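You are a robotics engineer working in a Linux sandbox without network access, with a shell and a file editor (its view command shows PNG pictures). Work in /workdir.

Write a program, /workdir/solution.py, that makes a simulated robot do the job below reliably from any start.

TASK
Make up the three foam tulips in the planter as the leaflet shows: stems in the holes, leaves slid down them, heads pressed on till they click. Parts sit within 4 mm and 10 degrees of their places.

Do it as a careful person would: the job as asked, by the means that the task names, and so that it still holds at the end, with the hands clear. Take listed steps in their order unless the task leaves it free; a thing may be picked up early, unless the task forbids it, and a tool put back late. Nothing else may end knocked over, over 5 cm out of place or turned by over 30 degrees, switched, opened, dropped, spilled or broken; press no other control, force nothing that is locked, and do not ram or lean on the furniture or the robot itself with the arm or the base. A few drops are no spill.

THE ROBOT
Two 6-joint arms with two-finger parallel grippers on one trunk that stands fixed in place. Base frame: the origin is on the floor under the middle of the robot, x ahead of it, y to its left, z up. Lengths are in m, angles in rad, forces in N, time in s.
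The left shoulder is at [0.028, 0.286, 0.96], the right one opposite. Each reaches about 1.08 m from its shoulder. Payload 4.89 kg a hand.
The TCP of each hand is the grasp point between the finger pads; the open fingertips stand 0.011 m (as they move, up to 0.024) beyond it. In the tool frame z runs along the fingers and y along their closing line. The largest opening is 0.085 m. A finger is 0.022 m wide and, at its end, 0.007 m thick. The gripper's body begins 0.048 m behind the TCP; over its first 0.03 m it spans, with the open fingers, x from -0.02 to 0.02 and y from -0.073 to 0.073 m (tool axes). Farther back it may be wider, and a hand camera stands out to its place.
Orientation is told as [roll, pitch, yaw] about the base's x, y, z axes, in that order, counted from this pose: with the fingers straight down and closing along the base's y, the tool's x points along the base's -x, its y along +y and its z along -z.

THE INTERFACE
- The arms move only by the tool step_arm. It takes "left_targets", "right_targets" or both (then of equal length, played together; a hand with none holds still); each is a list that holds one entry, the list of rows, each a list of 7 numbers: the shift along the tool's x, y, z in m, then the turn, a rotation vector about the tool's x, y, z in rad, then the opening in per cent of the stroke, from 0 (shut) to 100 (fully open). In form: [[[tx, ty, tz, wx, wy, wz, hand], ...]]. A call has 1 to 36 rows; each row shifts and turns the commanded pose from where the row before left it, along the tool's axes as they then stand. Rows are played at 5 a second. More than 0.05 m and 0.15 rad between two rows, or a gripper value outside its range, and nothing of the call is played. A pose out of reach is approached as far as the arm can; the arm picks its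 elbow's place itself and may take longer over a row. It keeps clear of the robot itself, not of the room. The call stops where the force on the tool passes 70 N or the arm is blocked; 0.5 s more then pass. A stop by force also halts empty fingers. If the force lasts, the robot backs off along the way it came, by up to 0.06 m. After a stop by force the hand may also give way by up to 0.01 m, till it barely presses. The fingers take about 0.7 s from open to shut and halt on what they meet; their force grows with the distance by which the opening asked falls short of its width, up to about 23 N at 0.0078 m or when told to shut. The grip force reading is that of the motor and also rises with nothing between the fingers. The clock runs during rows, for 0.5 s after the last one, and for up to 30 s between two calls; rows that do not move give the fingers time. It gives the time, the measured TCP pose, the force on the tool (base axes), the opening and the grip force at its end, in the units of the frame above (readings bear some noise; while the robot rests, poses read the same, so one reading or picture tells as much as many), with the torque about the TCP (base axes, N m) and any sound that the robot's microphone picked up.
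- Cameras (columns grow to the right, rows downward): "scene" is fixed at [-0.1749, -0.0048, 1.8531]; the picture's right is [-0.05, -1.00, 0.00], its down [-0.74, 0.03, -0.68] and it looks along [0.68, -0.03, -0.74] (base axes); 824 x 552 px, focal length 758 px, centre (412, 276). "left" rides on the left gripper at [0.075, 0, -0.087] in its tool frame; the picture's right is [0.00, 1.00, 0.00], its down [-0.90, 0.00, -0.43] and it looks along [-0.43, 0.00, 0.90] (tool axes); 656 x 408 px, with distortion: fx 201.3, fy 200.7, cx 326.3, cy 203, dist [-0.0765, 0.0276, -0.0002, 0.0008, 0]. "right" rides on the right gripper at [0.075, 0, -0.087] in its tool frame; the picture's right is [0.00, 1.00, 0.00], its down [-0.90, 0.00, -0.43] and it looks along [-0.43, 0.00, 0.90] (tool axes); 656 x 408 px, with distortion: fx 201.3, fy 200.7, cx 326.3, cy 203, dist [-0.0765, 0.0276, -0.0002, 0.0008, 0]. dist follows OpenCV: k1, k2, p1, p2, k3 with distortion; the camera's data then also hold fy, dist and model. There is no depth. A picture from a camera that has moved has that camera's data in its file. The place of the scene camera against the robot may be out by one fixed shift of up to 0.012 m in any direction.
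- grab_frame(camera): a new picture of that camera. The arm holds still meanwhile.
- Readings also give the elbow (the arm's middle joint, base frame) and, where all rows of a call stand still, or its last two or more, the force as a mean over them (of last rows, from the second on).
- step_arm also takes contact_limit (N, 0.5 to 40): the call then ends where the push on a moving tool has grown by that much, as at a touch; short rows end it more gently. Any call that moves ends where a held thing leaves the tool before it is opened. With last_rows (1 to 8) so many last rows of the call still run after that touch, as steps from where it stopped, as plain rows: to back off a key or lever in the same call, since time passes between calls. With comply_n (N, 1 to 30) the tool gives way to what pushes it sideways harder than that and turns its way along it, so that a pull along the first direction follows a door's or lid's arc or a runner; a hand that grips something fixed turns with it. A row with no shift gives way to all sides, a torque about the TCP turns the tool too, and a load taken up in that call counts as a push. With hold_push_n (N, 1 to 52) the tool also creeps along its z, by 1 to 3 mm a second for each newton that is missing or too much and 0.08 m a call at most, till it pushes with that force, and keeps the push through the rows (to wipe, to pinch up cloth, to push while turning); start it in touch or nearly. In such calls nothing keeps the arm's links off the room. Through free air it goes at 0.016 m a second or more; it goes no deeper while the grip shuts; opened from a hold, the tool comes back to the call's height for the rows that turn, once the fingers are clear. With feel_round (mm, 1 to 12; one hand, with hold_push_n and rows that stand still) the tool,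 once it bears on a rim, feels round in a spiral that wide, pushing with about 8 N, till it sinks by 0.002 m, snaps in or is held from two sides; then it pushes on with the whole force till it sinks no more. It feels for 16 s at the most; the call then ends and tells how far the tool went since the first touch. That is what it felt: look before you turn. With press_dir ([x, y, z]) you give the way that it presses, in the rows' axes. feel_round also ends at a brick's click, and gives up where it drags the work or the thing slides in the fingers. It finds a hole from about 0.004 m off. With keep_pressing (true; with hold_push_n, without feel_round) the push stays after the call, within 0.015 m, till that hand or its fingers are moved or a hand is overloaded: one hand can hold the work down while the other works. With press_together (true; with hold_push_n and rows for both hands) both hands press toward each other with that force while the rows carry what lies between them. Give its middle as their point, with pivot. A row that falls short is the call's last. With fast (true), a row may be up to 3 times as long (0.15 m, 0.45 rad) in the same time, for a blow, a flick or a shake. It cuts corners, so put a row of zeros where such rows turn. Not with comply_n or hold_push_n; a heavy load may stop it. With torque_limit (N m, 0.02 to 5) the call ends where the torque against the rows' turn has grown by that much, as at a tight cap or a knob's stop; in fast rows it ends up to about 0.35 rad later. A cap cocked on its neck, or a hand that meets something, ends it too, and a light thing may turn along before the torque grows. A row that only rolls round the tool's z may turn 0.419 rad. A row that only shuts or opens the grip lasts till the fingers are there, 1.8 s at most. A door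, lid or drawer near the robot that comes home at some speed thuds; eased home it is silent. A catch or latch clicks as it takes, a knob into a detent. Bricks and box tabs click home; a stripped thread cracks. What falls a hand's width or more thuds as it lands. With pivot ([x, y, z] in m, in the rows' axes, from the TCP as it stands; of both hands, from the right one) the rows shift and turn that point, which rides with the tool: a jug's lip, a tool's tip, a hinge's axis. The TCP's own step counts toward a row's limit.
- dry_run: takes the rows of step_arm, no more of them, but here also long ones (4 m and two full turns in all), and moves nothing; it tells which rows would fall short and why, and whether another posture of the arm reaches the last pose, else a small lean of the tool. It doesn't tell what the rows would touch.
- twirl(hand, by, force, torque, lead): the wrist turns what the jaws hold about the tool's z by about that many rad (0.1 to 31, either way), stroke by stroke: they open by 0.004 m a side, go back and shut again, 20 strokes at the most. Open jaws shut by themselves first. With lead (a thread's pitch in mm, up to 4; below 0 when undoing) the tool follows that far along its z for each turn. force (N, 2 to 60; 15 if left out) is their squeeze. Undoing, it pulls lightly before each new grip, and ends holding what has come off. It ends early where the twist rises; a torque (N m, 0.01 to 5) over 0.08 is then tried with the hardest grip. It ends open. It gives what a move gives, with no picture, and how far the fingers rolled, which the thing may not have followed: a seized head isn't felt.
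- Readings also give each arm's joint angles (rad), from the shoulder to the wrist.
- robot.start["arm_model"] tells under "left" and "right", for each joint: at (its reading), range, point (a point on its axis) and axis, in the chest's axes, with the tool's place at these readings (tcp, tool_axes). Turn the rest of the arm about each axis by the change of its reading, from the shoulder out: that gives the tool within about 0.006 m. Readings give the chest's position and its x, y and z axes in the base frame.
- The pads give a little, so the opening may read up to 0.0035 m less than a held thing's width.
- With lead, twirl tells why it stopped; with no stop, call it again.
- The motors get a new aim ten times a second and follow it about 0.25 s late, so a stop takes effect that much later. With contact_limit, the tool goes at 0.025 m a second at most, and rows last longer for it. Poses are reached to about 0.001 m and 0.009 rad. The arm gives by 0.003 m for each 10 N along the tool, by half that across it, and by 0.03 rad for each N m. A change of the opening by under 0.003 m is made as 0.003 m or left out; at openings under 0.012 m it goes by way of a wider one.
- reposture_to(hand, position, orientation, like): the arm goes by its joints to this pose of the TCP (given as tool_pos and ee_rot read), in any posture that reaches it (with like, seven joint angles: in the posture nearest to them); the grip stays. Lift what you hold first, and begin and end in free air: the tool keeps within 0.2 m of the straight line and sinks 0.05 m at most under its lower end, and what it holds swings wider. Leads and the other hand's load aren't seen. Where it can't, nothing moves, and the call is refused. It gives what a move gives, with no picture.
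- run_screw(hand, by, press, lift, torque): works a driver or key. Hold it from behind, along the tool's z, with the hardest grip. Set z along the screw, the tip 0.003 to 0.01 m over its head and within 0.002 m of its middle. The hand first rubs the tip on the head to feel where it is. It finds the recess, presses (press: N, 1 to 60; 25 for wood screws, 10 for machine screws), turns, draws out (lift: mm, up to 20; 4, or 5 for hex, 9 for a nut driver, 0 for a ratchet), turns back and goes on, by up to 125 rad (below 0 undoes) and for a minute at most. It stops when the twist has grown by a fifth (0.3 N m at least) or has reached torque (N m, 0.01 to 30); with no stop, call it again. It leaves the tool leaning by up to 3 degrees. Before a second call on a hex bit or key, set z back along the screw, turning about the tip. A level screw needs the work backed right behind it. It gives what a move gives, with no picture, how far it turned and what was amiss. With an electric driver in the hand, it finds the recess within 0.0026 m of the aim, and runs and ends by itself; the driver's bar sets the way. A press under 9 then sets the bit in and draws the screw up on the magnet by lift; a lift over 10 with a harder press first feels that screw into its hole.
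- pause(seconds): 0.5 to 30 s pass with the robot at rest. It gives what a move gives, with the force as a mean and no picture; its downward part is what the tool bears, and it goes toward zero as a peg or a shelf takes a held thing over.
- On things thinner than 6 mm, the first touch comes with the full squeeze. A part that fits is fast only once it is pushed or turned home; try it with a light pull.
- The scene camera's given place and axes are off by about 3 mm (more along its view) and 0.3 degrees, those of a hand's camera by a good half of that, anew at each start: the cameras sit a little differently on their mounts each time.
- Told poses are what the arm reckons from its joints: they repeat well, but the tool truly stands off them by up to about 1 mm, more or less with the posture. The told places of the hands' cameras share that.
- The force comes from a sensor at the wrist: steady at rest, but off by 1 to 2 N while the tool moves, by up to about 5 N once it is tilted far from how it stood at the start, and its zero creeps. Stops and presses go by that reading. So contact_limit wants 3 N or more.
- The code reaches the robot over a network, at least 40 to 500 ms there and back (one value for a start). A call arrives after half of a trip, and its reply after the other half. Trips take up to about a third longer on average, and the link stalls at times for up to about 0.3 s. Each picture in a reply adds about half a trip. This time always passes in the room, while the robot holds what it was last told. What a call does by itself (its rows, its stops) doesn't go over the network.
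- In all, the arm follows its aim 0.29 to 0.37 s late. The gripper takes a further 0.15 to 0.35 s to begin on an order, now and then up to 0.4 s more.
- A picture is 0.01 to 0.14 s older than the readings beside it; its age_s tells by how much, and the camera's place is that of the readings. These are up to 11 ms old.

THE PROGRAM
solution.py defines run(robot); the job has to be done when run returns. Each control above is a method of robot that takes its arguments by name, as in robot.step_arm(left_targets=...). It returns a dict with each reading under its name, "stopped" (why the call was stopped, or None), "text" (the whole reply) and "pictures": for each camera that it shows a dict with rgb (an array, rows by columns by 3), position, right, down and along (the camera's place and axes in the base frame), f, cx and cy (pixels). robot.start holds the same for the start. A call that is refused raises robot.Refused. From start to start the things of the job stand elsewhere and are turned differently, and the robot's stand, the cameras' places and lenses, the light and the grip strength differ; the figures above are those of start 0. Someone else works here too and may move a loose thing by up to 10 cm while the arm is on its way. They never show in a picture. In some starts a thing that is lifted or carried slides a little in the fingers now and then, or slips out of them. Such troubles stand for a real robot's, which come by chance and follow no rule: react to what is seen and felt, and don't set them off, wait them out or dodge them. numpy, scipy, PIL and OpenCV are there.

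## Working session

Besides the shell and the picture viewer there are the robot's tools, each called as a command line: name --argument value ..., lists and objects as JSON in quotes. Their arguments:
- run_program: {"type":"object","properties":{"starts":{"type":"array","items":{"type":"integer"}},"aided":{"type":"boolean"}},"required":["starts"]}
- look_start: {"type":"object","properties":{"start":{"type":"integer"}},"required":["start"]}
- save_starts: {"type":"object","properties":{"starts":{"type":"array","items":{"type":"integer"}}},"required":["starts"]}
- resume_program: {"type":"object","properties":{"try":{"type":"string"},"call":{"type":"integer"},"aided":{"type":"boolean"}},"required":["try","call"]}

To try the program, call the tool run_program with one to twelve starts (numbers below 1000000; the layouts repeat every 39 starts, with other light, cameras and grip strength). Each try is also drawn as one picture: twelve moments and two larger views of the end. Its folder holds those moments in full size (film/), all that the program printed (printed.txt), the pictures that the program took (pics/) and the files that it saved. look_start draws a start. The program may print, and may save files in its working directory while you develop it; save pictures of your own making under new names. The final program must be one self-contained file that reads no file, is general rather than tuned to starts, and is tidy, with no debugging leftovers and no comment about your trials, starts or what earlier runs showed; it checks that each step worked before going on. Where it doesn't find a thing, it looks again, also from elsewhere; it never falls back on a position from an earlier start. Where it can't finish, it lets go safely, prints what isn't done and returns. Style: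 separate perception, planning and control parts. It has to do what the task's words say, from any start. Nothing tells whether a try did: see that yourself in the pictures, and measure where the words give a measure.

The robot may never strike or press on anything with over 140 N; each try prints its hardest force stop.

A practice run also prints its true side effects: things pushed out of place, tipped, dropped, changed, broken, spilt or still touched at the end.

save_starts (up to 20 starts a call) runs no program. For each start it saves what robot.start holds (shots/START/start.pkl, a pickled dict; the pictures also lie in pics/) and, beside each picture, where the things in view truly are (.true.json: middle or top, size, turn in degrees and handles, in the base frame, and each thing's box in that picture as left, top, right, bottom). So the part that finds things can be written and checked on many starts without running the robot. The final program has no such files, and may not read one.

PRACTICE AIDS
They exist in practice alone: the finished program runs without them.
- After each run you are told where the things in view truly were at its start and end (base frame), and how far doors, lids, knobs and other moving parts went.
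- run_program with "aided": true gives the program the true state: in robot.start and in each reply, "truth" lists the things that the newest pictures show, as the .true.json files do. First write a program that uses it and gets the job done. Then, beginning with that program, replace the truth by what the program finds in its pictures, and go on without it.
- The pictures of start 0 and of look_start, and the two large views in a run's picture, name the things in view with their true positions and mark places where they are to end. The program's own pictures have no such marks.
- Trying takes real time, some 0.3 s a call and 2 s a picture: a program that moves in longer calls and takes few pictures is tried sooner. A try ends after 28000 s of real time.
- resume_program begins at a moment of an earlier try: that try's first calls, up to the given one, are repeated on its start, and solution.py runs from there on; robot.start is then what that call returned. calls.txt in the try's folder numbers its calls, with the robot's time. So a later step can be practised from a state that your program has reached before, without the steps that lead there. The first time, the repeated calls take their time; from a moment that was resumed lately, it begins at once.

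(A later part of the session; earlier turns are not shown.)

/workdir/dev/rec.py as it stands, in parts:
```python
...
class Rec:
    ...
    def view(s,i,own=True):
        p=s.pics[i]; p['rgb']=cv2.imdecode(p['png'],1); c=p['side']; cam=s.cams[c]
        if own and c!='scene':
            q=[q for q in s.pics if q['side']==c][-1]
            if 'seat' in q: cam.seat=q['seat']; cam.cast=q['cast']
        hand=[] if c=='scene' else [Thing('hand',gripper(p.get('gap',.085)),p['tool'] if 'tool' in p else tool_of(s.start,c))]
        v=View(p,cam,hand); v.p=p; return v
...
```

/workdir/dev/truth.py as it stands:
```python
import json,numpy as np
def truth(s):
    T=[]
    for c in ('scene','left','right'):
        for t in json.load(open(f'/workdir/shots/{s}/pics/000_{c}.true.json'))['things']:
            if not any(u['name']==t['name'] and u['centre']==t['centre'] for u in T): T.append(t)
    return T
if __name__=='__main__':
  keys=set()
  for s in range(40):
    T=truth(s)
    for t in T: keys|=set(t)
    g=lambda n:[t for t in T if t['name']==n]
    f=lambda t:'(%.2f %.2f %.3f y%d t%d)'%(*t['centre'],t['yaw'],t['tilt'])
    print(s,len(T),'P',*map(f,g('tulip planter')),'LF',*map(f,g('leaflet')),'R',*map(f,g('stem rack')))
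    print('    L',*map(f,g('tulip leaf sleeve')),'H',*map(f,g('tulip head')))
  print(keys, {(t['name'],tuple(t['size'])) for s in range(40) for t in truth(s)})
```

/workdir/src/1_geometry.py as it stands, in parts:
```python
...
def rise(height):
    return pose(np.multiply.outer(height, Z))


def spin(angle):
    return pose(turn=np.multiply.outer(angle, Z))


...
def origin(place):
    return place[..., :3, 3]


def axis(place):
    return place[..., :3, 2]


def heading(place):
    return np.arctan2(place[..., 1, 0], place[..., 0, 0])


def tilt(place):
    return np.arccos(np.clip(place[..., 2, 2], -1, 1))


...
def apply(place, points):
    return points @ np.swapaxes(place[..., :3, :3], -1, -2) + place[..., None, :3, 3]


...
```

```bash
cd /workdir && sed -n 301,540p src/6_job.py; cat dev/shim.py dev/ed.py dev/rec.py dev/summ.sh
```

```text
        def over(height):
            return socket @ rise(height) @ spin(turn) @ inv(load.place)

        def reached():
            return (origin(socket) - origin(arm.held.place))[2]

        self.travel(over(HOVER + 35 * MM))
        high = self.look()
        socket = self.find_socket([high], hole)
        for aside in np.array([0, 0, 2.5, -2.5, 0, 5, -5]) * MM:
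            arm.feel(over(HOVER), 6, 5 * MM)
            low = self.look()
            if not load.sure:
                return False
            socket, sight = self.find_socket([high, low], hole), origin(arm.held.place) - origin(low.place)
            socket = pose(aside * sight * (1, 1, 0) / norm(sight[:2])) @ socket
            if not arm.feel(over(6 * MM), step=4 * MM):
                arm.line_up(over(6 * MM), origin(load.place))
                arm.feel(over(-11 * MM))
            log('  ENTER', aside / MM, reached() / MM) #DEBUG
            if reached() > 7 * MM:
                if load.name == 'stem':
                    arm.feel(over(-depth + 6 * MM), 6, 4 * MM)
                else:
                    socket = at(origin(self.bench.seat('stem', hole) @ rise(STEM_LENGTH)), socket)
                # Stems and leaves slide home by themselves, but a head has to come to rest on the stem's tip.
                borne = arm.feel(over(-depth - 7 * MM * (load.name != 'leaf')), 4, 1.5 * MM)
                log('  HOME', reached() / MM, borne) #DEBUG
                if reached() > 0.6 * depth and (borne or load.name not in HEADS):
                    return True
            elif reached() < -3 * MM:
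                # An early touch means that the load has slid down in the fingers.
                load.place = load.expected = load.expected @ rise(reached())
            arm.feel(rise((HOVER + reached()).clip(5 * MM)) @ arm.tool, 15, 4 * MM)
        return False

    def fit_load(self):
        """Brings the load to its place, or sets it down to be taken afresh."""
        arm, load, clicks = self.arm, self.arm.load, self.arm.clicks
        _, hole, turn = self.planner.placing(load)
        if hole is not None and load.sure:
            self.pending = (load.name, hole)
            if self.enter(hole, turn):
                if load.name in HEADS and arm.clicks == clicks:
                    self.presses[self.pending] = list(PRESSES)
                arm.release(load.release)
                if not self.confirm([self.look()]):
                    raise Setback(f'the {load.name} part does not show in its place')
                return
            load.failures += 1
            if load.name == 'stem' and load.failures < 3:
                raise Setback('the stem did not go in')
        self.set_down()
        self.survey()

    def fetch(self, name):
        """Picks up a part of this kind, or makes it easier to pick up."""
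        parts = [part for part in self.bench.loose if part.name == name]
        if not parts:
            raise Setback(f'no {name} part is to be seen')
        cost, grasp = min(map(self.planner.plan, parts), key=first)
        if cost < CRAMPED + 2 * self.idle or not self.make_room(parts, cost - 3):
            if np.isfinite(cost):
                self.pick(grasp)
                return
            self.use(self.planner.other)
        self.survey()

    # --- Finishing -------------------------------------------------------------------------------

    def inspect(self):
        """Measures the leaves and heads in the planter from above."""
        bench = self.bench
        views = self.look_at_planter([(0, 0.45, -1), (0.35, 0, -1), (-0.35, 0, -1)], 0.08, 0.2)
        self.check_planter(views)
        for step in [step for step in bench.fitted if step[0] != 'stem']:
            part = self.measure(views, step)
            if part is None:
                del bench.fitted[step]
                self.pending = step
                raise Setback(f'the {step[0]} part no longer shows in its place')
            bench.fitted[step] = part

    def turn_leaf(self, step):
        """Turns a leaf on its stem toward the way it should stand, by closing the fingers round one blade."""
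        arm, leaf = self.arm, self.bench.fitted[step]
        wrong = self.bench.error(leaf, step[1])[1]
        tool = self.planner.pinch(leaf, -np.sign(wrong) * min(abs(wrong) + PINCH_PLAY, 22 * DEG))
        log('PINCH', step, None if tool is None else tilt(tool @ DOWN) / DEG) #DEBUG
        if tool is not None:
            arm.grip(PINCH_OPENING)
            self.travel(tool @ rise(-50 * MM))
            if not arm.feel(tool, step=4 * MM):
                arm.line_up(tool)
                arm.grip(PINCH_GAP)
            arm.release(PINCH_OPENING)

    def press(self, step, force=None):
        """Sets the shut fingertips on a head, draws it over the middle of its hole and, if asked, presses it on."""
        arm, bench, head, clicks = self.arm, self.bench, self.bench.fitted[step], self.arm.clicks
        tool = self.planner.thumb(head)
        if tool is None:
            raise Setback(f'the {head.name} head cannot be reached')
        arm.grip(0)
        self.travel(rise(50 * MM) @ tool)
        view = self.look()
        self.check_planter([view])
        head.place = (self.measure([view], step) or head).place
        top, proper = [origin(place @ rise(HEAD_HEIGHT)) for place in (head.place, bench.seat(*step))]
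        tool = at(top + fingertip(0) * Z, tool)
        arm.feel(rise(8 * MM) @ tool, step=4 * MM)
        arm.line_up(at([*top[:2], origin(arm.tool)[2]], tool))
        if arm.feel(rise(-6 * MM) @ tool, step=1 * MM):
            log('  TOUCH', (origin(arm.tool) - origin(tool)) / MM, 'drag', (proper - top) / MM) #DEBUG
            # A leaning stem falls back the way it came unless it is drawn a little past the middle.
            aim = proper + 0.2 * (proper - top)
            arm.feel(at([*aim[:2], origin(arm.tool)[2] - 1 * MM], tool), 12, 1 * MM)
            if force:
                arm.feel(rise(-30 * MM) @ arm.tool, force, 1 * MM)
                log('  PRESS', force, (origin(arm.tool) - origin(tool)) / MM, arm.clicks - clicks) #DEBUG
        if force:
            self.presses[step].remove(force)
        if arm.clicks > clicks:
            self.presses.pop(step, None)
        arm.feel(rise(12 * MM) @ arm.tool, 40, 2 * MM)
        arm.move(rise(35 * MM) @ arm.tool)

    def true_up(self):
        """Turns the leaves till they stand as the leaflet shows, and sets upright any tulip that leans."""
        for rounds_left in range(5, -1, -1):
            self.inspect()
            errors = {step: self.bench.error(part, step[1]) for step, part in self.bench.fitted.items()}
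            turned = [step for step, (_, turn) in errors.items() if step[0] == 'leaf' and abs(turn) > LEAF_TOLERANCE]
            leaning = [step for step, (shift, _) in errors.items() if step[0] in HEADS and shift > HEAD_TOLERANCE]
            if not (rounds_left and turned + leaning):
                break
            for step in turned:
                self.turn_leaf(step)
            for step in leaning:
                self.press(step)
        self.trued = True

    # --- The whole -------------------------------------------------------------------------------

    def advance(self):
        """Does what is due next. Returns False once nothing is."""
        due = [name for name, hole in STEPS if (name, hole) not in self.bench.fitted]
        unpressed = [step for step in self.bench.fitted if self.presses.get(step)]
        if self.arm.load:
            self.fit_load()
        elif unpressed:
            self.press(unpressed[0], self.presses[unpressed[0]][0])
        elif not self.trued and set(due) in (set(HEADS), set()):
            self.true_up()
        elif due:
            self.fetch(due[0])
        else:
            return False
        return True

    def recover(self):
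        """Backs off, and takes stock of the load and the bench."""
        arm = self.arm
        arm.feel(rise(40 * MM) @ arm.tool if arm.load else arm.tool @ rise(-40 * MM), 15, 5 * MM)
        if arm.load:
            self.look()
        self.survey()

    def work(self):
        self.find_bench()
        in_doubt, most = True, 0
        while self.idle < PATIENCE:
            try:
                if in_doubt:
                    self.recover()
                in_doubt = False
                if not self.advance():
                    return
            except Setback as setback:
                print(f'Setback: {setback}')
                log('SETBACK', setback) #DEBUG
                in_doubt = True
            self.idle = 0 if len(self.bench.fitted) > most else self.idle + 1
            most = max(most, len(self.bench.fitted))
        raise Setback('no more progress is being made')

    def let_go(self):
        """Puts down what is still in the hand: on a free place if there is one, else on whatever is below."""
        arm = self.arm
        if arm.load:
            try:
                self.set_down()
            except Setback:
                arm.feel(rise(TABLE_TOP - arm.held.cloud[:, 2].min()) @ arm.tool, step=4 * MM)
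                arm.release(STROKE)

    def withdraw(self):
        arm = self.arm
        if arm:
            self.let_go()
            arm.grip(STROKE)
            self.park()

    def shortcomings(self):
        """What is not as the task asks."""
        for step in STEPS:
            part = self.bench and self.bench.fitted.get(step)
            label = f'the {step[0]}{" head" * (step[0] in HEADS)} of tulip {step[1] + 1}'
            if not part:
                yield f'{label} is not fitted'
                continue
            shift, turn = self.bench.error(part, step[1])
            if shift > 4 * MM:
                yield f'{label} is {shift / MM:.1f} mm from its place'
            if step[0] == 'leaf' and abs(turn) > 10 * DEG:
                yield f'{label} is turned by {abs(turn) / DEG:.0f} degrees'
            if step in self.presses:
                yield f'{label} did not click'

    def run(self):
        for stage in (self.work, self.withdraw):
            try:
                stage()
            except Setback as setback:
                print(f'Stopping: {setback}')
                log('STOP', setback) #DEBUG
            log_end(self) #DEBUG
        missing = list(self.shortcomings())
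        print(f'Not done: {"; ".join(missing)}.' if missing else 'The three tulips are made up.')


def run(robot):
    Job(robot).run()


# ---- development only -------------------------------------------------------
import pickle, time, traceback
REC = dict(pics=[], truth=[]); LOG = []; STATE = dict(truth=[], calls=0, clock=0, last={})
TRUE = {'stem': ('tulip stem', .07), 'leaf': ('tulip leaf sleeve', .0375), 'planter': ('tulip planter', .029), 'rack': ('stem rack', .016),
        'leaflet': ('leaflet', None), 'board': ('board', .013), **{h: ('tulip head', .03) for h in HEADS}}


def fmt(x):
    if isinstance(x, Thing):
        name, h = TRUE[x.name]; m = x.middle if h is None else origin(x.place @ rise(h))
        T = [t for t in STATE['truth'] if name in t['name']]
        if not T: return '<%s %s t%d y%d>' % (x.name, fmt(m * 1e3), tilt(x.place) / DEG, heading(x.place) / DEG)
        t = min(T, key=lambda t: norm(np.subtract(t['centre'], m)))
        y = ' y%.1f' % wrap(heading(x.place) / DEG - t['yaw'], 360 if x.name == 'planter' else 180) if x.name in ('leaf', 'planter', 'leaflet') and t['tilt'] < 20 else ''
        return '<%s e%s t%.1f/%.1f%s>' % (x.name, fmt((m - t['centre']) * 1e3), tilt(x.place) / DEG, t['tilt'], y)
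    if isinstance(x, np.ndarray): return '[' + ' '.join('%.1f' % v for v in x.ravel()) + ']'
    if isinstance(x, (float, np.floating)): return '%.2f' % x
    return str(x)


def log(*a): LOG.append('%3d p%-2d %s' % (STATE['calls'], len(REC['pics']) - 1, ' '.join(map(fmt, a))))


def log_move(arm, goal, reply, n, options):
    log('    mv', n, options.get('contact_limit', ''), 'e', (origin(arm.tool) - origin(goal)) / MM, norm(turn_of(inv(goal) @ arm.tool)) / DEG, 'F', np.array(reply[arm.side + '_wrist_force']),
        'gap', arm.gap / MM, reply[arm.side + '_grip_force'], 't', reply['clock'], (reply['stopped'] or '')[:75], reply.get('heard') or '')


def log_presence(view, bench):
    log('  pres', *['%s:%s' % (t.name[:2], fmt(p)) for t in bench.things([bench.leaflet]) for p in [presence(view, t, bench.things([t]))] if p is not None])


def log_held(job, view, part, quality, share):
    REC['pics'][-1].update(prior=job.arm.load.place.copy(), held=part.place.copy(), name=part.name)
    log('  held', quality, share, job.arm.gap / MM, part, 'd', (origin(part.place) - origin(job.arm.held.place)) / MM)


def log_end(job):
    b = job.bench
    if b and not STATE.get('ended'):
        STATE['ended'] = 1
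        for (n, h), p in b.fitted.items(): log('END', n, h, Thing(n, p.shape, b.seat(n, h)), b.error(p, h)[0] / MM, b.error(p, h)[1] / DEG, (n, h) not in job.presses)


FAULTS = dict(slide=0, drop=0, moved=0)
RNG = np.random.default_rng(int(time.time() * 1e6) % 2 ** 32)
_pick, _track = Job.pick, Job.track


def pick(job, grasp):
    STATE['slide'] = 0; STATE['drop'] = -1
    if RNG.random() < FAULTS['slide']:
        s = STATE['slide'] = RNG.uniform(5, 21) * MM; grasp.tool = rise(s) @ grasp.tool; log('FAULT slide', s / MM)
        if is_lying(grasp.part.place): grasp.tool = rise(-s) @ grasp.tool; STATE['slide'] = 0
    elif RNG.random() < FAULTS['drop']:
        STATE['drop'] = RNG.choice([0, 1, 1, 1]); log('FAULT drop', STATE['drop'])
    elif RNG.random() < FAULTS['moved']:
        a = RNG.uniform(0, 6.28); d = pose(RNG.uniform(.015, .1) * np.array([np.cos(a), np.sin(a), 0])); log('FAULT moved', origin(d) / MM)
        grasp.tool = d @ grasp.tool; grasp.part.place = d @ grasp.part.place
    _pick(job, grasp)


def track(job, view):
    arm = job.arm
    if STATE.get('slide'): arm.load.place = arm.load.expected = inv(arm.tool) @ rise(STATE['slide']) @ arm.tool @ arm.load.place; REC['pics'][-1]['slide'] = STATE['slide']; STATE['slide'] = 0
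    _track(job, view)
    if STATE.get('drop') == 0:
        STATE['drop'] = -1; o = arm.opening; arm.grip(opening_for(arm.load.width)); arm.grip(o)
    elif STATE.get('drop') == 1: STATE['drop'] = 2


def command(arm, poses, openings, **options):
    if STATE.get('drop') == 2 and arm.load and len(poses) > 8 and not options:
        STATE['drop'] = -1; k = RNG.integers(0, int(len(poses) * .6)); openings = np.full(len(poses), float(openings)); openings[k:k + 3] = opening_for(arm.load.width); log('FAULT dropping', k, len(poses))
    return _command(arm, poses, openings, **options)


def fit_load(job):
    if RNG.random() < FAULTS['moved'] / 4:
        a = RNG.uniform(0, 6.28); d = pose(RNG.uniform(.01, .06) * np.array([np.cos(a), np.sin(a), 0])); log('FAULT planter', origin(d) / MM)
        job.bench.move_planter(d @ job.bench.planter.place @ spin(RNG.normal() * .1))
    _fit_load(job)


_command, _fit_load = Arm.command, Job.fit_load
Job.pick, Job.track, Arm.command, Job.fit_load = pick, track, command, fit_load


class Tap:
    def __init__(s, robot):
        s.r = robot; s.start = robot.start; s.Refused = robot.Refused; s.job = None; s.note(robot.start)
        REC['start'] = {k: v for k, v in robot.start.items() if k != 'pictures'}

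    def note(s, r):
        for c, p in (r.get('pictures') or {}).items():
            p = dict(p); p['png'] = cv2.imencode('.png', p.pop('rgb'))[1]; p.update(side=c, truth=r.get('truth'), call=STATE['calls'])
            j = s.job
            if j:
                for a in j.arms:
                    if a.side == c: p.update(tool=a.tool, gap=a.gap, seat=a.camera.seat, cast=a.camera.cast)
                if j.bench: p['things'] = [(t.name, t.place.copy()) for t in [j.bench.table] + j.bench.things()]; p['fitted'] = list(j.bench.fitted)
                if j.arm and j.arm.load: p['load'] = (j.arm.load.name, j.arm.load.place.copy(), j.arm.load.width)
            REC['pics'].append(p)
        if r.get('truth') and r.get('pictures'):
            new = r['truth']; old = [t for t in STATE['truth'] if not any(u['name'] == t['name'] and norm(np.subtract(u['centre'], t['centre'])) < .012 for u in new)]
            STATE['truth'] = new + (old if not (s.job and s.job.bench and s.job.bench.surveyed) else [])

    def __getattr__(s, name):
        def call(**kw):
            STATE['calls'] += 1; r = getattr(s.r, name)(**kw); s.note(r); return r
        return call


def run(robot):
    tap = Tap(robot); t0 = time.time()
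    try:
        tap.job = Job(tap); tap.job.run()
    except BaseException as e:
        log('EXC', traceback.format_exc()); print('EXC', repr(e)[:200])
    finally:
        log('real', time.time() - t0, 'cpu', time.process_time())
        open('log.txt', 'w').write('\n'.join(LOG) + '\n'); pickle.dump(REC, open('rec.pkl', 'wb'))
def sub(f,*pairs):
    import glob
    f=glob.glob('/workdir/src/%s_*.py'%f)[0] if isinstance(f,int) else f; s=open(f).read()
    for a,b in zip(pairs[::2],pairs[1::2]):
        assert s.count(a)==1,(s.count(a),a); s=s.replace(a,b)
    open(f,'w').write(s)
def cut(f,a,b,new):
    import glob
    f=glob.glob('/workdir/src/%s_*.py'%f)[0] if isinstance(f,int) else f; s=open(f).read()
    i=s.index(a); j=s.index(b,i+1) if b else len(s); open(f,'w').write(s[:i]+new+s[j:])
from lib import *
SH={'table':TABLE,'leaflet':LEAFLET,'planter':PLANTER,'rack':RACK,'board':BOARD,**PARTS}
class FakeArm:
    def __init__(s,st,side):
        s.model=ArmModel(st,side); s.tool=tool_of(st,side); s.joints=np.array(st[side+'_joint angles'])[s.model.used]; s.gap=.085; s.side=side; s.load=None
    def goto(s,T,q=None):
        s.tool=T; s.joints=s.model.solve(T[None])[0][0] if q is None else q
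class Rec:
    def __init__(s,d):
        d=glob.glob('/workdir/runs/'+d)[0]; s.r=pickle.load(open(d+'/rec.pkl','rb')); s.pics=s.r['pics']; s.start=s.r['start']; s.cams={c:Camera() for c in('scene','left','right')}
    def view(s,i,own=True):
        p=s.pics[i]; p['rgb']=cv2.imdecode(p['png'],1); c=p['side']; cam=s.cams[c]
        if own and c!='scene':
            q=[q for q in s.pics if q['side']==c][-1]
            if 'seat' in q: cam.seat=q['seat']; cam.cast=q['cast']
        hand=[] if c=='scene' else [Thing('hand',gripper(p.get('gap',.085)),p['tool'] if 'tool' in p else tool_of(s.start,c))]
        v=View(p,cam,hand); v.p=p; return v
    def bench(s,i):
        p=s.pics[i]; T=[Thing(n,SH[n],P) for n,P in p['things']]; B=Bench(T[0].place,T[1].place,T[2].place); k=len(p['fitted'])
        rest=T[3:len(T)-k]; B.holders=[t for t in rest if t.name in('rack','board')]; B.loose=[t for t in rest if t.name in PARTS]
        B.fitted=dict(zip(p['fitted'],T[len(T)-k:])); B.surveyed=True; return B
    def planner(s,i):
        p=s.pics[i]; w=p['side']; o='left' if w=='right' else 'right'; A={k:FakeArm(s.start,k) for k in(w,o)}
        q=A[o].model.parked; A[o].goto(A[o].model.tools(q[None])[0],q); A[w].goto(p['tool']); A[w].gap=p['gap']
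        return Planner(A[w],A[o],s.bench(i))
def why(P,tool,gap,close=()):
    q,st=P.model.solve(tool[None]); hand=gripper(gap); out={'strain':round(float(st[0]),1),'all':round(float(P.clearance(tool[None],q,gap,close)[0])*1e3,1)}
    out['floor']=round((apply(tool,np.vstack(hand.corners))[:,2].min()-TABLE_TOP)*1e3,1)
    balls=P.model.balls(q)[0]
    for t in P.bench.things():
        pts=apply(inv(tool),t.cloud); d=hand.distance(pts); b=(cKDTree(t.cloud).query(balls)[0]-P.model.ball_radii).min()
        if d.min()<.012: out[t.name+'@']=(round(d.min()*1e3,1),np.round(pts[d.argmin()]*1e3).tolist())
        if b<.025: out[t.name+'_arm']=round(b*1e3)
    out['trunk']=round(float((TRUNK.distance(balls[8:])-P.model.ball_radii[8:]).min())*1e3)
    return {k:(float(v) if isinstance(v,np.floating) else v) for k,v in out.items()}
#!/bin/bash
# summ.sh RUN : short summary of each try's log
for d in /workdir/runs/$1_start*; do
  echo "== $(basename $d): calls $(tail -1 $d/log.txt | awk '{print $1, "real", $4, "cpu", $6}') picks $(grep -c PICK $d/log.txt) setdown $(grep -c 'SET DOWN' $d/log.txt) pinch $(grep -c PINCH $d/log.txt) touch $(grep -c TOUCH $d/log.txt) enter $(grep -c ENTER $d/log.txt) thud $(grep -c thud $d/log.txt) | $(tail -1 $d/printed.txt | cut -c1-100)"
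  grep -E 'SETBACK|STOP|EXC|FAULT' $d/log.txt | cut -c1-130 | head -${2:-12}
done
```

```bash
cd /workdir/dev && cat lib.py mkheld.py; for f in t31 t36 t37 t39; do echo "--- $f"; cat $f.py; done; ls -t | head -12
```

```text
import sys,glob,pickle,time,os
for f in sorted(glob.glob('/workdir/src/[0-9]_*.py')): exec(compile(open(f).read(),f,'exec'))
import cam as C
log=lambda *a:None
from truth import truth
np.set_printoptions(precision=2,suppress=True,linewidth=170)
def tool_of(r,side): return pose(r[side+'_tool_pos'],Rotation.from_euler('xyz',r[side+'_ee_rot']).as_rotvec())@DOWN
def start_views(s):
    st=pickle.load(open(f'/workdir/shots/{s}/start.pkl','rb')); cams={c:Camera() for c in st['pictures']}
    return st,cams,[View(p,cams[c],[] if c=='scene' else [Thing('hand',gripper(.085),tool_of(st,c))]) for c,p in st['pictures'].items()]
def tpose(t,h): return pose(np.array(t['centre'])-Z*h)@spin(t['yaw']*DEG)
def overlay(view,items,k=4,r=45,centre=None,others=(),gamma=.8):
    c=view.project(items[0].middle if centre is None else centre); M=np.array([[-1/k,0,c[0]+r],[0,-1/k,c[1]+r]])
    im=cv2.warpAffine((255*(view.rgb/255)**gamma).astype(np.uint8),M,(int(2*r*k),)*2,flags=cv2.INTER_CUBIC|cv2.WARP_INVERSE_MAP)
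    for t in items:
        pts,n,col=outline(view,t.shape,t.place,others)
        for q in (c+r-view.project(pts))*k: cv2.circle(im,tuple(np.round(q).astype(int)),1,(255,0,0),-1)
    return im
from rec import *
H={'stem':('tulip stem',.07),'leaf':('leaf sleeve',.0375),**{h:('head',.03) for h in HEADS}}
out=[]
for d in sorted(glob.glob('/workdir/runs/01[1-9]_*')):
    R=Rec(os.path.basename(d))
    for i,p in enumerate(R.pics[:200]):
        if 'held' in p and p.get('truth'):
            name=p['name']; key,h=H[name]; P=p['held']; c=origin(P@rise(h))
            T=[t for t in p['truth'] if key in t['name']]
            if not T: continue
            t=min(T,key=lambda t:norm(np.subtract(t['centre'],c))); e=np.subtract(t['centre'],c)
            if norm(e)>.03 or (name=="stem" and "101" in d and i>23): continue
            if abs(tilt(P)/DEG-t['tilt'])>4: continue
            v=R.view(i); q={k:p[k] for k in p if k not in('rgb','truth','things')}; q.update(seat=v.camera.seat,cast=v.camera.cast,true=pose(e)@P,h=h,id=os.path.basename(d)+':%d'%i)
            out.append(q)
pickle.dump(out,open('held.pkl','wb'))
import collections; print(collections.Counter((q['name'] if q['name'] not in HEADS else 'head',bool(is_lying(q['true']))) for q in out))
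--- t31
from rec import *
from t20 import crop
ims=[]
for a in sys.argv[1:]:
    d,i=a.split(':'); R=Rec(d); v=R.view(int(i)); p=v.p
    im=crop(v,[Thing('',PARTS[p['name']],p['held'])] if 'held' in p else [],k=3.2,c=(326,190),r=(33,105)); cv2.putText(im,a[-10:],(4,14),0,.45,(255,255,0),1); ims.append(im)
C.save('a',C.grid(ims,6))
--- t36
from rec import *
import collections
seen=collections.defaultdict(list)
for d in sorted(glob.glob('/workdir/runs/01[1-5]_*')):
    R=Rec(os.path.basename(d)); got=set()
    for i,p in enumerate(R.pics):
        for t in p.get('truth') or []:
            if t.get('tilt',0)>25 and t['name'].startswith('tulip') and t['centre'][2]<.80 and not ('load' in p):
                key=(t['name'],*np.round(np.array(t['centre'])/.01))
                if key not in got: got.add(key); seen[t['name']].append('%s:%d z%.0f t%d'%(os.path.basename(d).replace('start',''),i,t['centre'][2]*1e3-720,t['tilt']))
for k,v in seen.items(): print(k,len(v),'; '.join(v))
--- t37
from rec import *
from t20 import crop
log=print
R=Rec('015_start30'); ims=[]
for a,b in ((39,48),(69,78),(100,109),(109,118)):
    views=[R.view(i) for i in range(a,b)]; B=R.bench(b)
    t=[t for v in views for t in v.p['truth'] if t['name']=='tulip stem' and t['tilt']>45][0]; print(a,t['centre'],t['yaw'],t['tilt'],apply(inv(B.table.place),np.array([t['centre']])))
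    known=[k for k in B.things() if not(k.name=='stem' and k in B.loose)]
    S=Search(PARTS['stem'],views,known,B.table); c=np.array(t['centre'])
    P=pose(c)@spin(np.arange(0,360,1)*DEG)@lean(np.pi/2)@rise(-.07); sc=S.score(P); p=P[sc.argmax()]
    p2,q=settle(PARTS['stem'],p,views,known); print('  true score',sc.max(),'support',S.support(p),'settled',q,S.support(p2),is_possible(Thing('stem',PARTS['stem'],p2),known))
    for k in range(3):
        cs=S.candidates(B.on_table); print('  ',[(round(float(S.score(x[None])[0]),2),round(float(S.support(x)),2),int(tilt(x)/DEG),int(norm(origin(x@rise(.07))-c)*1e3)) for x in cs])
    for v in views[2:5]:
        px=v.project(c)
        if 0<px[0]<656 and 0<px[1]<408: ims.append(crop(v,[Thing('',PARTS['stem'],p2)][:0],k=2.6,c=px,r=(60,60)))
C.save('a',C.grid(ims,4))
--- t39
from rec import *
for d,i in (('015_start30',37),('015_start30',57),('015_start30',68),('015_start30',87),('015_start30',98),('015_start33',33),('015_start33',69),('014_start100',34)):
    R=Rec(d); P=R.planner(i); B=P.bench; s=[t for t in B.loose if t.name=='stem' and is_lying(t.place)][0]
    print(d,i,apply(inv(B.table.place),s.middle[None]),'dir',np.degrees(np.arctan2(*(axis(s.place)@B.table.place[:3,:3])[1::-1])).round(), 'planter',origin(inv(B.table.place)@B.planter.place))
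    print('   grasps',[(round(g.cost,1),int(tilt(g.load.place@DOWN)/DEG+.5),round(P.placing(g.load,[s])[0],1),P.can_come_to(g)) for g in P.grasps(s)])
    top=Grasp(0,s,s.place@rise(.116)@DOWN,.006)
    print('   placing by slant',[(sl,h,round(P.placing(Grasp(0,s,s.place@rise(h*MM)@lean(-sl*DEG)@DOWN@rise(9*MM-fingertip(0)),.006).load,[s])[0],1),round(P.placing(Grasp(0,s,s.place@rise(h*MM)@lean(sl*DEG)@DOWN@rise(9*MM-fingertip(0)),.006).load,[s])[0],1)) for sl in (30,40,50,60,80) for h in (116,)])
t39.py
t38.py
t37.py
t36.py
shim.py
e5.py
t35.py
t34.py
t33.py
slides.py
t32.py
held.pkl
```

```bash
cd /workdir/dev && cat > t40.py <<'E'
from rec import *
# stem in-hand fit: old vs new, on all recorded stem pictures
rows=[]
for d in sorted(glob.glob('/workdir/runs/01[3-5]_*')):
    R=Rec(os.path.basename(d)); exp=None
    for i,p in enumerate(R.pics[:150]):
        if p.get('name')=='stem' and 'held' in p:
            if not(i and R.pics[i-1].get('name')=='stem'): exp=p['prior']
            v=R.view(i); tool=v.own[0].place; P=tool@exp; shape=PARTS['stem']
            T=[t for t in p['truth'] if t['name']=='tulip stem']; c=origin(P@rise(.07)); t=min(T,key=lambda t:norm(np.subtract(t['centre'],c)))
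            piv=P@rise(apply(inv(P),origin(tool)[None])[0,2])
            a,qa=fit(shape,P,[v],[0.4*MM,0.4*MM,.1*MM,1.5*DEG,1.5*DEG,1e-5],piv,reach=8)
            fr=piv@spin(heading(inv(P)@tool@spin(np.pi/2))-np.pi/2)
            res=[(a,qa)]
            for fre in ([0.4*MM,1.5*MM,.1*MM,.7*DEG,1.5*DEG,1e-5],[0.4*MM,1*MM,.1*MM,1*DEG,1.5*DEG,1e-5]):
                res.append(fit(shape,P,[v],fre,fr,reach=8))
            row=[]
            for b,q in res:
                e=(origin(b@rise(.07))-t['centre']); e=e-axis(b)*(e@axis(b)); row+=[q,abs(e@tool[:3,1])*1e3,abs(e@np.cross(tool[:3,1],axis(b)))*1e3,abs(tilt(b)/DEG-t['tilt'])]
            rows.append(row)
            if qa<.4 or res[1][1]<.4: print(os.path.basename(d),i,np.round(row,2))
rows=np.array(rows); print(len(rows)); print(np.percentile(rows,[5,50,90,97],axis=0))
E
python t40.py
```

```text
013_start20 14 [0.32 0.31 2.67 0.49 0.24 0.65 2.8  0.32 0.28 0.4  2.75 0.48]
013_start20 15 [0.39 0.08 2.56 0.94 0.32 0.5  2.75 0.26 0.3  0.24 2.54 0.72]
013_start21 13 [0.37 0.4  0.76 0.59 0.4  0.33 0.79 0.47 0.4  0.34 0.79 0.47]
013_start21 19 [0.32 0.01 0.93 0.21 0.4  0.13 0.87 0.1  0.39 0.1  0.86 0.08]
013_start21 24 [0.36 0.19 0.77 0.84 0.36 0.21 0.78 0.85 0.37 0.21 0.78 0.86]
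013_start39 13 [0.39 0.41 0.86 0.43 0.36 0.55 0.84 0.35 0.35 0.47 0.86 0.37]
013_start9 19 [0.42 1.13 0.19 1.63 0.38 1.32 0.34 0.92 0.38 1.23 0.28 1.28]
014_start100 15 [0.37 0.14 0.32 0.76 0.59 0.71 0.27 0.25 0.54 0.54 0.3  0.54]
014_start100 24 [ 0.04 11.6   7.55  0.63  0.05 10.52  7.43  0.31  0.06 11.06  7.53  0.45]
014_start100 79 [  0.12   0.04 113.47   0.98   0.11   0.23 113.43   1.03   0.12   0.23 113.43   1.02]
014_start78 13 [0.39 0.68 0.88 0.11 0.41 0.77 0.84 0.01 0.41 0.75 0.86 0.02]
014_start91 13 [0.37 1.19 0.71 1.19 0.39 1.43 0.88 0.93 0.38 1.35 0.79 1.08]
014_start93 19 [0.46 0.06 1.17 0.64 0.39 0.21 1.3  0.04 0.38 0.14 1.29 0.08]
014_start93 20 [0.45 0.25 1.31 0.91 0.39 0.16 1.3  0.5  0.41 0.17 1.33 0.61]
014_start95 13 [0.36 1.52 1.64 0.66 0.43 1.72 1.77 0.15 0.42 1.67 1.76 0.06]
014_start96 13 [0.34 0.42 0.23 0.2  0.39 0.43 0.22 0.32 0.36 0.4  0.22 0.31]
014_start96 18 [0.35 0.31 1.61 0.6  0.37 0.44 1.64 0.28 0.36 0.38 1.62 0.38]
014_start96 20 [0.43 0.36 1.21 0.68 0.35 0.14 1.1  0.32 0.35 0.21 1.11 0.11]
014_start97 13 [0.33 1.52 0.3  0.32 0.39 1.85 0.34 0.46 0.37 1.72 0.32 0.21]
014_start97 18 [0.38 1.71 0.39 1.95 0.41 2.08 0.33 0.6  0.44 1.96 0.3  1.04]
014_start97 19 [0.36 1.39 0.73 1.58 0.43 1.73 0.97 0.52 0.4  1.6  0.86 0.85]
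014_start97 20 [0.33 1.05 1.15 0.04 0.47 1.92 1.17 0.82 0.42 1.61 1.16 0.55]
014_start97 23 [0.38 1.75 0.01 1.9  0.41 2.08 0.11 0.42 0.39 1.99 0.05 0.88]
014_start97 24 [0.4  1.72 0.42 1.82 0.51 2.33 0.24 0.59 0.49 2.21 0.27 1.  ]
014_start97 25 [0.36 0.59 0.88 0.94 0.48 1.88 0.9  0.01 0.46 1.46 0.82 0.35]
015_start27 18 [0.33 0.78 0.46 1.63 0.31 0.88 0.44 1.07 0.34 0.86 0.44 1.24]
015_start30 13 [0.3  1.55 0.22 0.45 0.41 1.82 0.34 0.22 0.35 1.68 0.27 0.08]
015_start30 99 [0.87 1.55 3.07 2.64 0.21 1.47 2.65 1.96 0.41 0.89 2.7  2.07]
015_start31 14 [0.35 0.36 1.38 0.23 0.35 0.41 1.48 0.23 0.35 0.39 1.47 0.3 ]
015_start31 15 [0.4  0.03 1.7  0.04 0.42 0.03 1.65 0.09 0.38 0.02 1.66 0.1 ]
015_start32 14 [0.34 0.39 0.89 0.09 0.33 0.42 0.88 0.16 0.34 0.37 0.88 0.1 ]
015_start33 13 [0.33 0.87 0.69 1.02 0.36 1.07 0.76 0.22 0.35 0.96 0.74 0.47]
015_start33 24 [0.34 1.06 1.2  1.87 0.42 1.45 1.32 0.53 0.36 1.26 1.26 0.98]
015_start33 25 [0.32 0.52 0.66 1.48 0.36 0.99 0.73 0.62 0.33 0.79 0.64 0.96]
015_start33 26 [0.35 1.04 0.21 1.39 0.4  1.46 0.19 0.57 0.38 1.32 0.16 0.84]
015_start35 13 [0.25 0.33 0.72 1.29 0.32 0.53 0.77 0.35 0.29 0.49 0.74 0.67]
015_start36 14 [0.37 0.99 0.43 0.77 0.32 1.   0.38 0.33 0.34 1.03 0.48 0.52]
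015_start36 15 [0.33 0.83 0.65 0.43 0.42 1.05 0.56 0.25 0.38 0.97 0.62 0.34]
422
[[0.36 0.09 0.06 0.12 0.39 0.14 0.09 0.07 0.38 0.15 0.08 0.07]
 [0.59 0.69 0.89 0.74 0.64 0.88 0.83 0.56 0.63 0.84 0.83 0.61]
 [0.72 1.41 2.   1.8  0.78 1.53 1.97 1.56 0.78 1.48 1.96 1.57]
 [0.87 1.73 2.6  2.52 0.89 1.91 2.7  2.24 0.89 1.84 2.67 2.22]]
```

```bash
cd /workdir && python - <<'E'
import glob,re,collections,numpy as np
H=collections.defaultdict(list)
for f in sorted(glob.glob('runs/01[2-5]_*/log.txt')):
    name=None
    for l in open(f):
        m=re.search(r'PICK <(\w+)',l)
        if m: name=m.group(1) if m.group(1) in('stem','leaf') else 'head'
        m=re.search(r'HOME (\S+) (\S+)',l)
        if m: H[name,m.group(2)].append((float(m.group(1)),f.split('/')[1]))
for k,v in H.items():
    v.sort(); a=np.array([x for x,_ in v]); print(k,len(a),np.percentile(a,[0,5,25,50,75,95,100]).round(1),v[:4],v[-5:])
E
grep -h 'stem [0-9]\.[0-9]* <' runs/01[45]_*/log.txt | awk '{print $4}' | sort -n | awk '{a[NR]=$1} END{print NR,a[1],a[int(NR*.01)],a[int(NR*.03)],a[int(NR*.1)],a[int(NR*.5)]}'
grep -h '  planter [0-9]' runs/01[45]_*/log.txt | awk '{print $4}' | sort -n | head -30 | tr '\n' ' '
```

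```text
('leaf', 'True') 3 [7.2 7.2 7.3 7.4 7.6 7.7 7.8] [(7.23, '014_start100'), (7.39, '014_start100'), (7.77, '014_start100')] [(7.23, '014_start100'), (7.39, '014_start100'), (7.77, '014_start100')]
('leaf', 'False') 67 [27.1 27.2 27.6 27.9 28.3 28.8 29.2] [(27.13, '015_start31'), (27.14, '015_start26'), (27.16, '015_start35'), (27.21, '015_start28')] [(28.72, '014_start91'), (28.88, '014_start91'), (28.97, '015_start25'), (28.98, '014_start78'), (29.17, '015_start34')]
('head', 'True') 64 [10.4 11.4 13.3 14.  14.4 15.  17.2] [(10.45, '015_start36'), (11.08, '015_start33'), (11.33, '015_start27'), (11.33, '015_start28')] [(14.86, '014_start95'), (15.0, '015_start35'), (15.04, '014_start94'), (15.29, '014_start78'), (17.18, '015_start25')]
('stem', 'True') 35 [26.5 26.7 29.  48.  48.7 49.  49.2] [(26.5, '015_start28'), (26.57, '015_start35'), (26.7, '015_start33'), (27.36, '015_start101')] [(48.87, '015_start36'), (48.92, '015_start31'), (48.96, '015_start25'), (49.1, '015_start27'), (49.24, '015_start36')]
('stem', 'False') 1 [34.8 34.8 34.8 34.8 34.8 34.8 34.8] [(34.8, '015_start33')] [(34.8, '015_start33')]
275 0.00 0.00 0.48 0.56 0.69
0.20 0.42 0.48 0.49 0.50 0.51 0.54 0.56 0.57 0.57 0.60 0.61 0.62 0.63 0.63 0.67 0.67 0.69 0.69 0.70 0.70 0.70 0.70 0.70 0.70 0.70 0.72 0.72 0.72 0.72 
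```

```bash
cd /workdir && grep -v '    mv' runs/015_start33/log.txt | sed -n 18,110p | cut -c1-150
```

```text
 32 p13   held 0.33 None 5.90 <stem e[-0.2 -1.1 -0.3] t2.0/1.0> d [-2.3 -1.2 0.1]
 35 p13 SET DOWN <stem e[-95.1 87.0 -6.4] t0.2/1.0> -0.00
 48 p18 planter q 0.93
 56 p22   planter 0.86 [-0.3 0.1 -0.0] -0.10
 56 p22 planter <planter e[-1.6 -0.2 0.2] t0.0/0.0 y-0.4>
 56 p22   cand yellow 0.60 0.74 <yellow e[-0.6 -0.7 -1.2] t0.6/0.0>
 56 p22   cand pink 0.60 0.69 <pink e[-0.9 0.2 0.4] t0.2/0.0>
 56 p22   cand white 0.60 0.73 <white e[-1.0 -0.8 -1.5] t0.6/0.0>
 56 p22   cand leaf 0.60 0.78 <leaf e[-0.1 -0.4 0.4] t0.3/0.0 y-0.2>
 56 p22   cand leaf 0.60 0.78 <leaf e[-0.5 -0.5 -0.1] t0.1/0.0 y-0.3>
 56 p22   cand leaf 0.60 0.78 <leaf e[-0.5 -0.2 0.3] t0.4/0.0 y-0.5>
 56 p22   cand stem 0.60 0.77 <stem e[-0.5 -1.3 -0.6] t90.8/90.0>
 56 p22   cand stem 0.60 0.76 <stem e[-1.2 -0.6 -0.0] t0.9/1.0>
 56 p22   cand stem 0.60 0.75 <stem e[-0.5 -0.9 0.6] t1.0/1.0>
 56 p22 stock <rack e[-3.5 2.5 0.0] t0.0/0.0> <board e[0.7 -4.8 0.0] t0.0/0.0> <board e[-2.2 -1.9 3.0] t0.0/0.0> <yellow e[-0.6 -0.7 -1.2] t0.6/0.0> <
 56 p22 PICK <stem e[-1.2 -0.6 -0.0] t0.9/1.0> 0.09 slant 0.00 w 6.00
 59 p23   refit 0.56 0.67 <stem e[-0.3 -1.5 -0.0] t1.2/1.0>
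 66 p24   held 0.34 None 5.90 <stem e[-0.6 -1.5 0.1] t2.9/1.0> d [-2.8 -0.5 0.1]
 68 p25   held 0.32 None 5.90 <stem e[0.1 -0.8 -0.3] t0.5/2.0> d [-0.2 0.4 0.0]
 68 p25   planter 0.92 [-0.2 -0.1 -0.0] 0.01
 68 p25   hole [0.3 0.3 -2.0]
 70 p26   held 0.35 None 5.90 <stem e[-0.6 -0.9 -0.1] t0.6/2.0> d [-0.5 1.1 0.0]
 70 p26   planter 0.92 [0.0 -0.0 -0.0] 0.01
 70 p26   hole None
 75 p26   ENTER 0.00 12.31
 77 p26   HOME 48.11 True
 80 p27   measure ('stem', 0) 0.75 [1.0] <stem e[-1.4 -0.8 0.2] t1.2/1.0> off 0.75 -0.00
 80 p27 PICK <stem e[-0.5 -0.9 0.6] t1.0/2.0> 0.97 slant 15.00 w 6.00
 82 p28   refit 0.75 0.74 <stem e[-0.9 -1.4 0.6] t1.1/2.0>
 88 p29   held 0.57 None 5.50 <stem e[-0.5 -0.9 0.6] t1.8/1.0> d [-0.4 1.5 0.0]
 90 p30   held 0.58 None 5.50 <stem e[-0.4 -0.8 0.4] t0.3/1.0> d [-0.3 0.2 -0.0]
 90 p30   planter 0.91 [0.0 0.1 -0.0] -0.04
 90 p30   hole [-0.3 0.0 -2.0]
 92 p31   held 0.58 None 5.50 <stem e[-0.7 0.2 0.2] t0.2/1.0> d [-0.0 0.1 0.0]
 92 p31   planter 0.91 [-0.1 0.2 -0.0] -0.04
 92 p31   hole None
 94 p31   ENTER 0.00 10.94
 96 p31   HOME 47.44 True
 99 p32   measure ('stem', 2) 0.77 [1.0] <stem e[-0.4 -1.1 0.2] t0.3/0.0> off 0.28 0.00
 99 p32 PICK <stem e[-0.5 -1.3 -0.6] t90.8/90.0> 7.02 slant 90.75 w 5.54
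101 p33   refit 0.86 1.00 <stem e[-0.6 -1.7 -0.6] t90.4/90.0>
107 p34   held 0.82 None 5.90 <stem e[-0.6 -1.2 -1.3] t89.1/89.0> d [-0.6 -0.1 -0.5]
110 p34 SET DOWN <stem e[-227.0 195.0 -68.7] t88.6/1.0> 0.00
123 p39 planter q 0.91
131 p43   planter 0.91 [-0.1 0.1 -0.0] -0.01
131 p43 planter <planter e[-1.6 -0.0 0.2] t0.0/0.0 y-0.5>
131 p43   cand yellow 0.60 0.65 <yellow e[-0.3 -1.2 -1.2] t99.4/98.0>
131 p43   cand pink 0.60 0.76 <pink e[-0.4 0.3 0.0] t0.2/0.0>
131 p43   cand white 0.60 0.72 <white e[-1.1 -0.6 -1.2] t0.3/0.0>
131 p43   cand leaf 0.60 0.78 <leaf e[-0.3 0.1 0.1] t0.3/0.0 y-1.1>
131 p43   cand leaf 0.60 0.78 <leaf e[-0.3 -0.2 -0.3] t0.2/0.0 y-0.1>
131 p43   cand leaf 0.60 0.71 <leaf e[0.1 -0.2 0.6] t0.5/0.0 y-0.2>
131 p43   cand stem 0.50 0.51 <stem e[-1.2 0.4 0.4] t84.7/85.0>
131 p43 stock <rack e[-4.0 0.9 0.0] t0.0/0.0> <board e[0.7 -4.8 0.0] t0.0/0.0> <board e[-2.2 -1.9 3.0] t0.0/0.0> <yellow e[-0.3 -1.2 -1.2] t99.4/98.0>
131 p43 PICK <stem e[-1.2 0.4 0.4] t84.7/85.0> 3.67 slant 50.00 w 6.00
135 p44   refit 0.93 1.00 <stem e[-0.5 0.7 0.3] t84.3/85.0>
142 p45   held 0.93 None 5.50 <stem e[-0.1 -0.1 -0.5] t83.4/85.0> d [-0.0 -0.1 -0.7]
144 p46   held 0.90 None 5.50 <stem e[0.3 0.8 -0.5] t0.2/1.0> d [-0.6 0.2 0.0]
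144 p46   planter 0.42 [-0.2 0.4 -0.0] 0.32
144 p46 SETBACK the planter may have been moved
146 p47   held 0.91 None 5.50 <stem e[0.6 1.0 -0.4] t0.2/1.0> d [-0.0 0.0 0.0]
148 p48   held 0.87 None 5.50 <stem e[-0.7 0.0 -0.2] t45.2/46.0> d [-0.9 -0.2 0.7]
150 p49   held 0.88 None 5.50 <stem e[-0.4 0.1 -0.3] t45.1/46.0> d [0.3 -0.0 -0.2]
152 p50   held 0.86 None 5.50 <stem e[-0.2 0.6 -0.5] t44.6/46.0> d [0.3 0.5 -0.6]
154 p51   held 0.82 None 5.50 <stem e[-0.4 0.7 -0.3] t45.2/46.0> d [-0.7 -0.4 0.8]
156 p52   held 0.84 None 5.50 <stem e[-0.8 0.1 -0.8] t44.5/46.0> d [0.6 0.5 -0.8]
156 p52 planter q 0.92
158 p53   held 0.87 None 5.50 <stem e[-0.1 -0.5 -0.9] t46.2/48.0> d [-2.8 0.3 2.2]
160 p54   held 0.81 None 5.50 <stem e[0.5 1.0 -1.1] t26.1/28.0> d [-0.8 1.3 -0.2]
162 p55   held 0.76 None 5.50 <stem e[-0.4 -0.1 -0.6] t55.7/58.0> d [-0.1 0.4 -0.2]
164 p56   held 0.45 None 5.50 <stem e[-5.3 4.0 -15.9] t45.4/88.0> d [-1.8 0.2 -1.4]
164 p56   planter 0.88 [0.2 -0.0 -0.0] 0.18
164 p56 planter <planter e[-1.8 -0.1 0.2] t0.0/0.0 y-0.5>
164 p56   cand yellow 0.60 0.64 <yellow e[-0.5 -0.9 -1.1] t98.8/98.0>
164 p56   cand pink 0.60 0.74 <pink e[-0.2 -0.1 -0.5] t0.5/0.0>
164 p56   cand white 0.60 0.76 <white e[-1.2 -0.6 -1.4] t0.4/0.0>
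164 p56   cand leaf 0.60 0.82 <leaf e[-0.5 -0.3 -0.6] t0.2/0.0 y0.1>
164 p56   cand leaf 0.60 0.80 <leaf e[-0.6 -0.1 0.4] t0.5/0.0 y-0.6>
164 p56   cand leaf 0.60 0.72 <leaf e[-0.3 -0.2 0.6] t0.5/0.0 y0.5>
164 p56 stock <rack e[-4.0 0.9 0.0] t0.0/0.0> <board e[0.7 -4.8 0.0] t0.0/0.0> <board e[-2.2 -1.9 3.0] t0.0/0.0> <yellow e[-0.5 -0.9 -1.1] t98.8/98.0>
166 p57   held 0.48 None 5.50 <stem e[10.1 13.7 -6.4] t0.9/43.0> d [1.8 -1.5 0.0]
166 p57   planter 0.54 [-0.3 -0.1 -0.0] -0.83
166 p57   hole [-0.2 0.2 -2.0]
168 p58   held 0.60 None 5.50 <stem e[9.4 13.5 -6.4] t0.5/43.0> d [-0.7 0.3 0.0]
168 p58   planter 0.63 [-1.0 0.8 -0.0] 0.09
168 p58   hole None
170 p58   ENTER 0.00 11.02
172 p58   HOME 34.80 False
175 p59   measure ('stem', 1) 0.08 [0.8] <stem e[34.3 -36.1 20.2] t0.2/0.0> off 0.17 -0.00
175 p59 SETBACK the stem part does not show in its place
187 p64 planter q 0.93
195 p68   planter 0.89 [-0.3 0.2 0.0] 0.16
195 p68 planter <planter e[-1.5 -0.3 0.2] t0.0/0.0 y-0.5>
```

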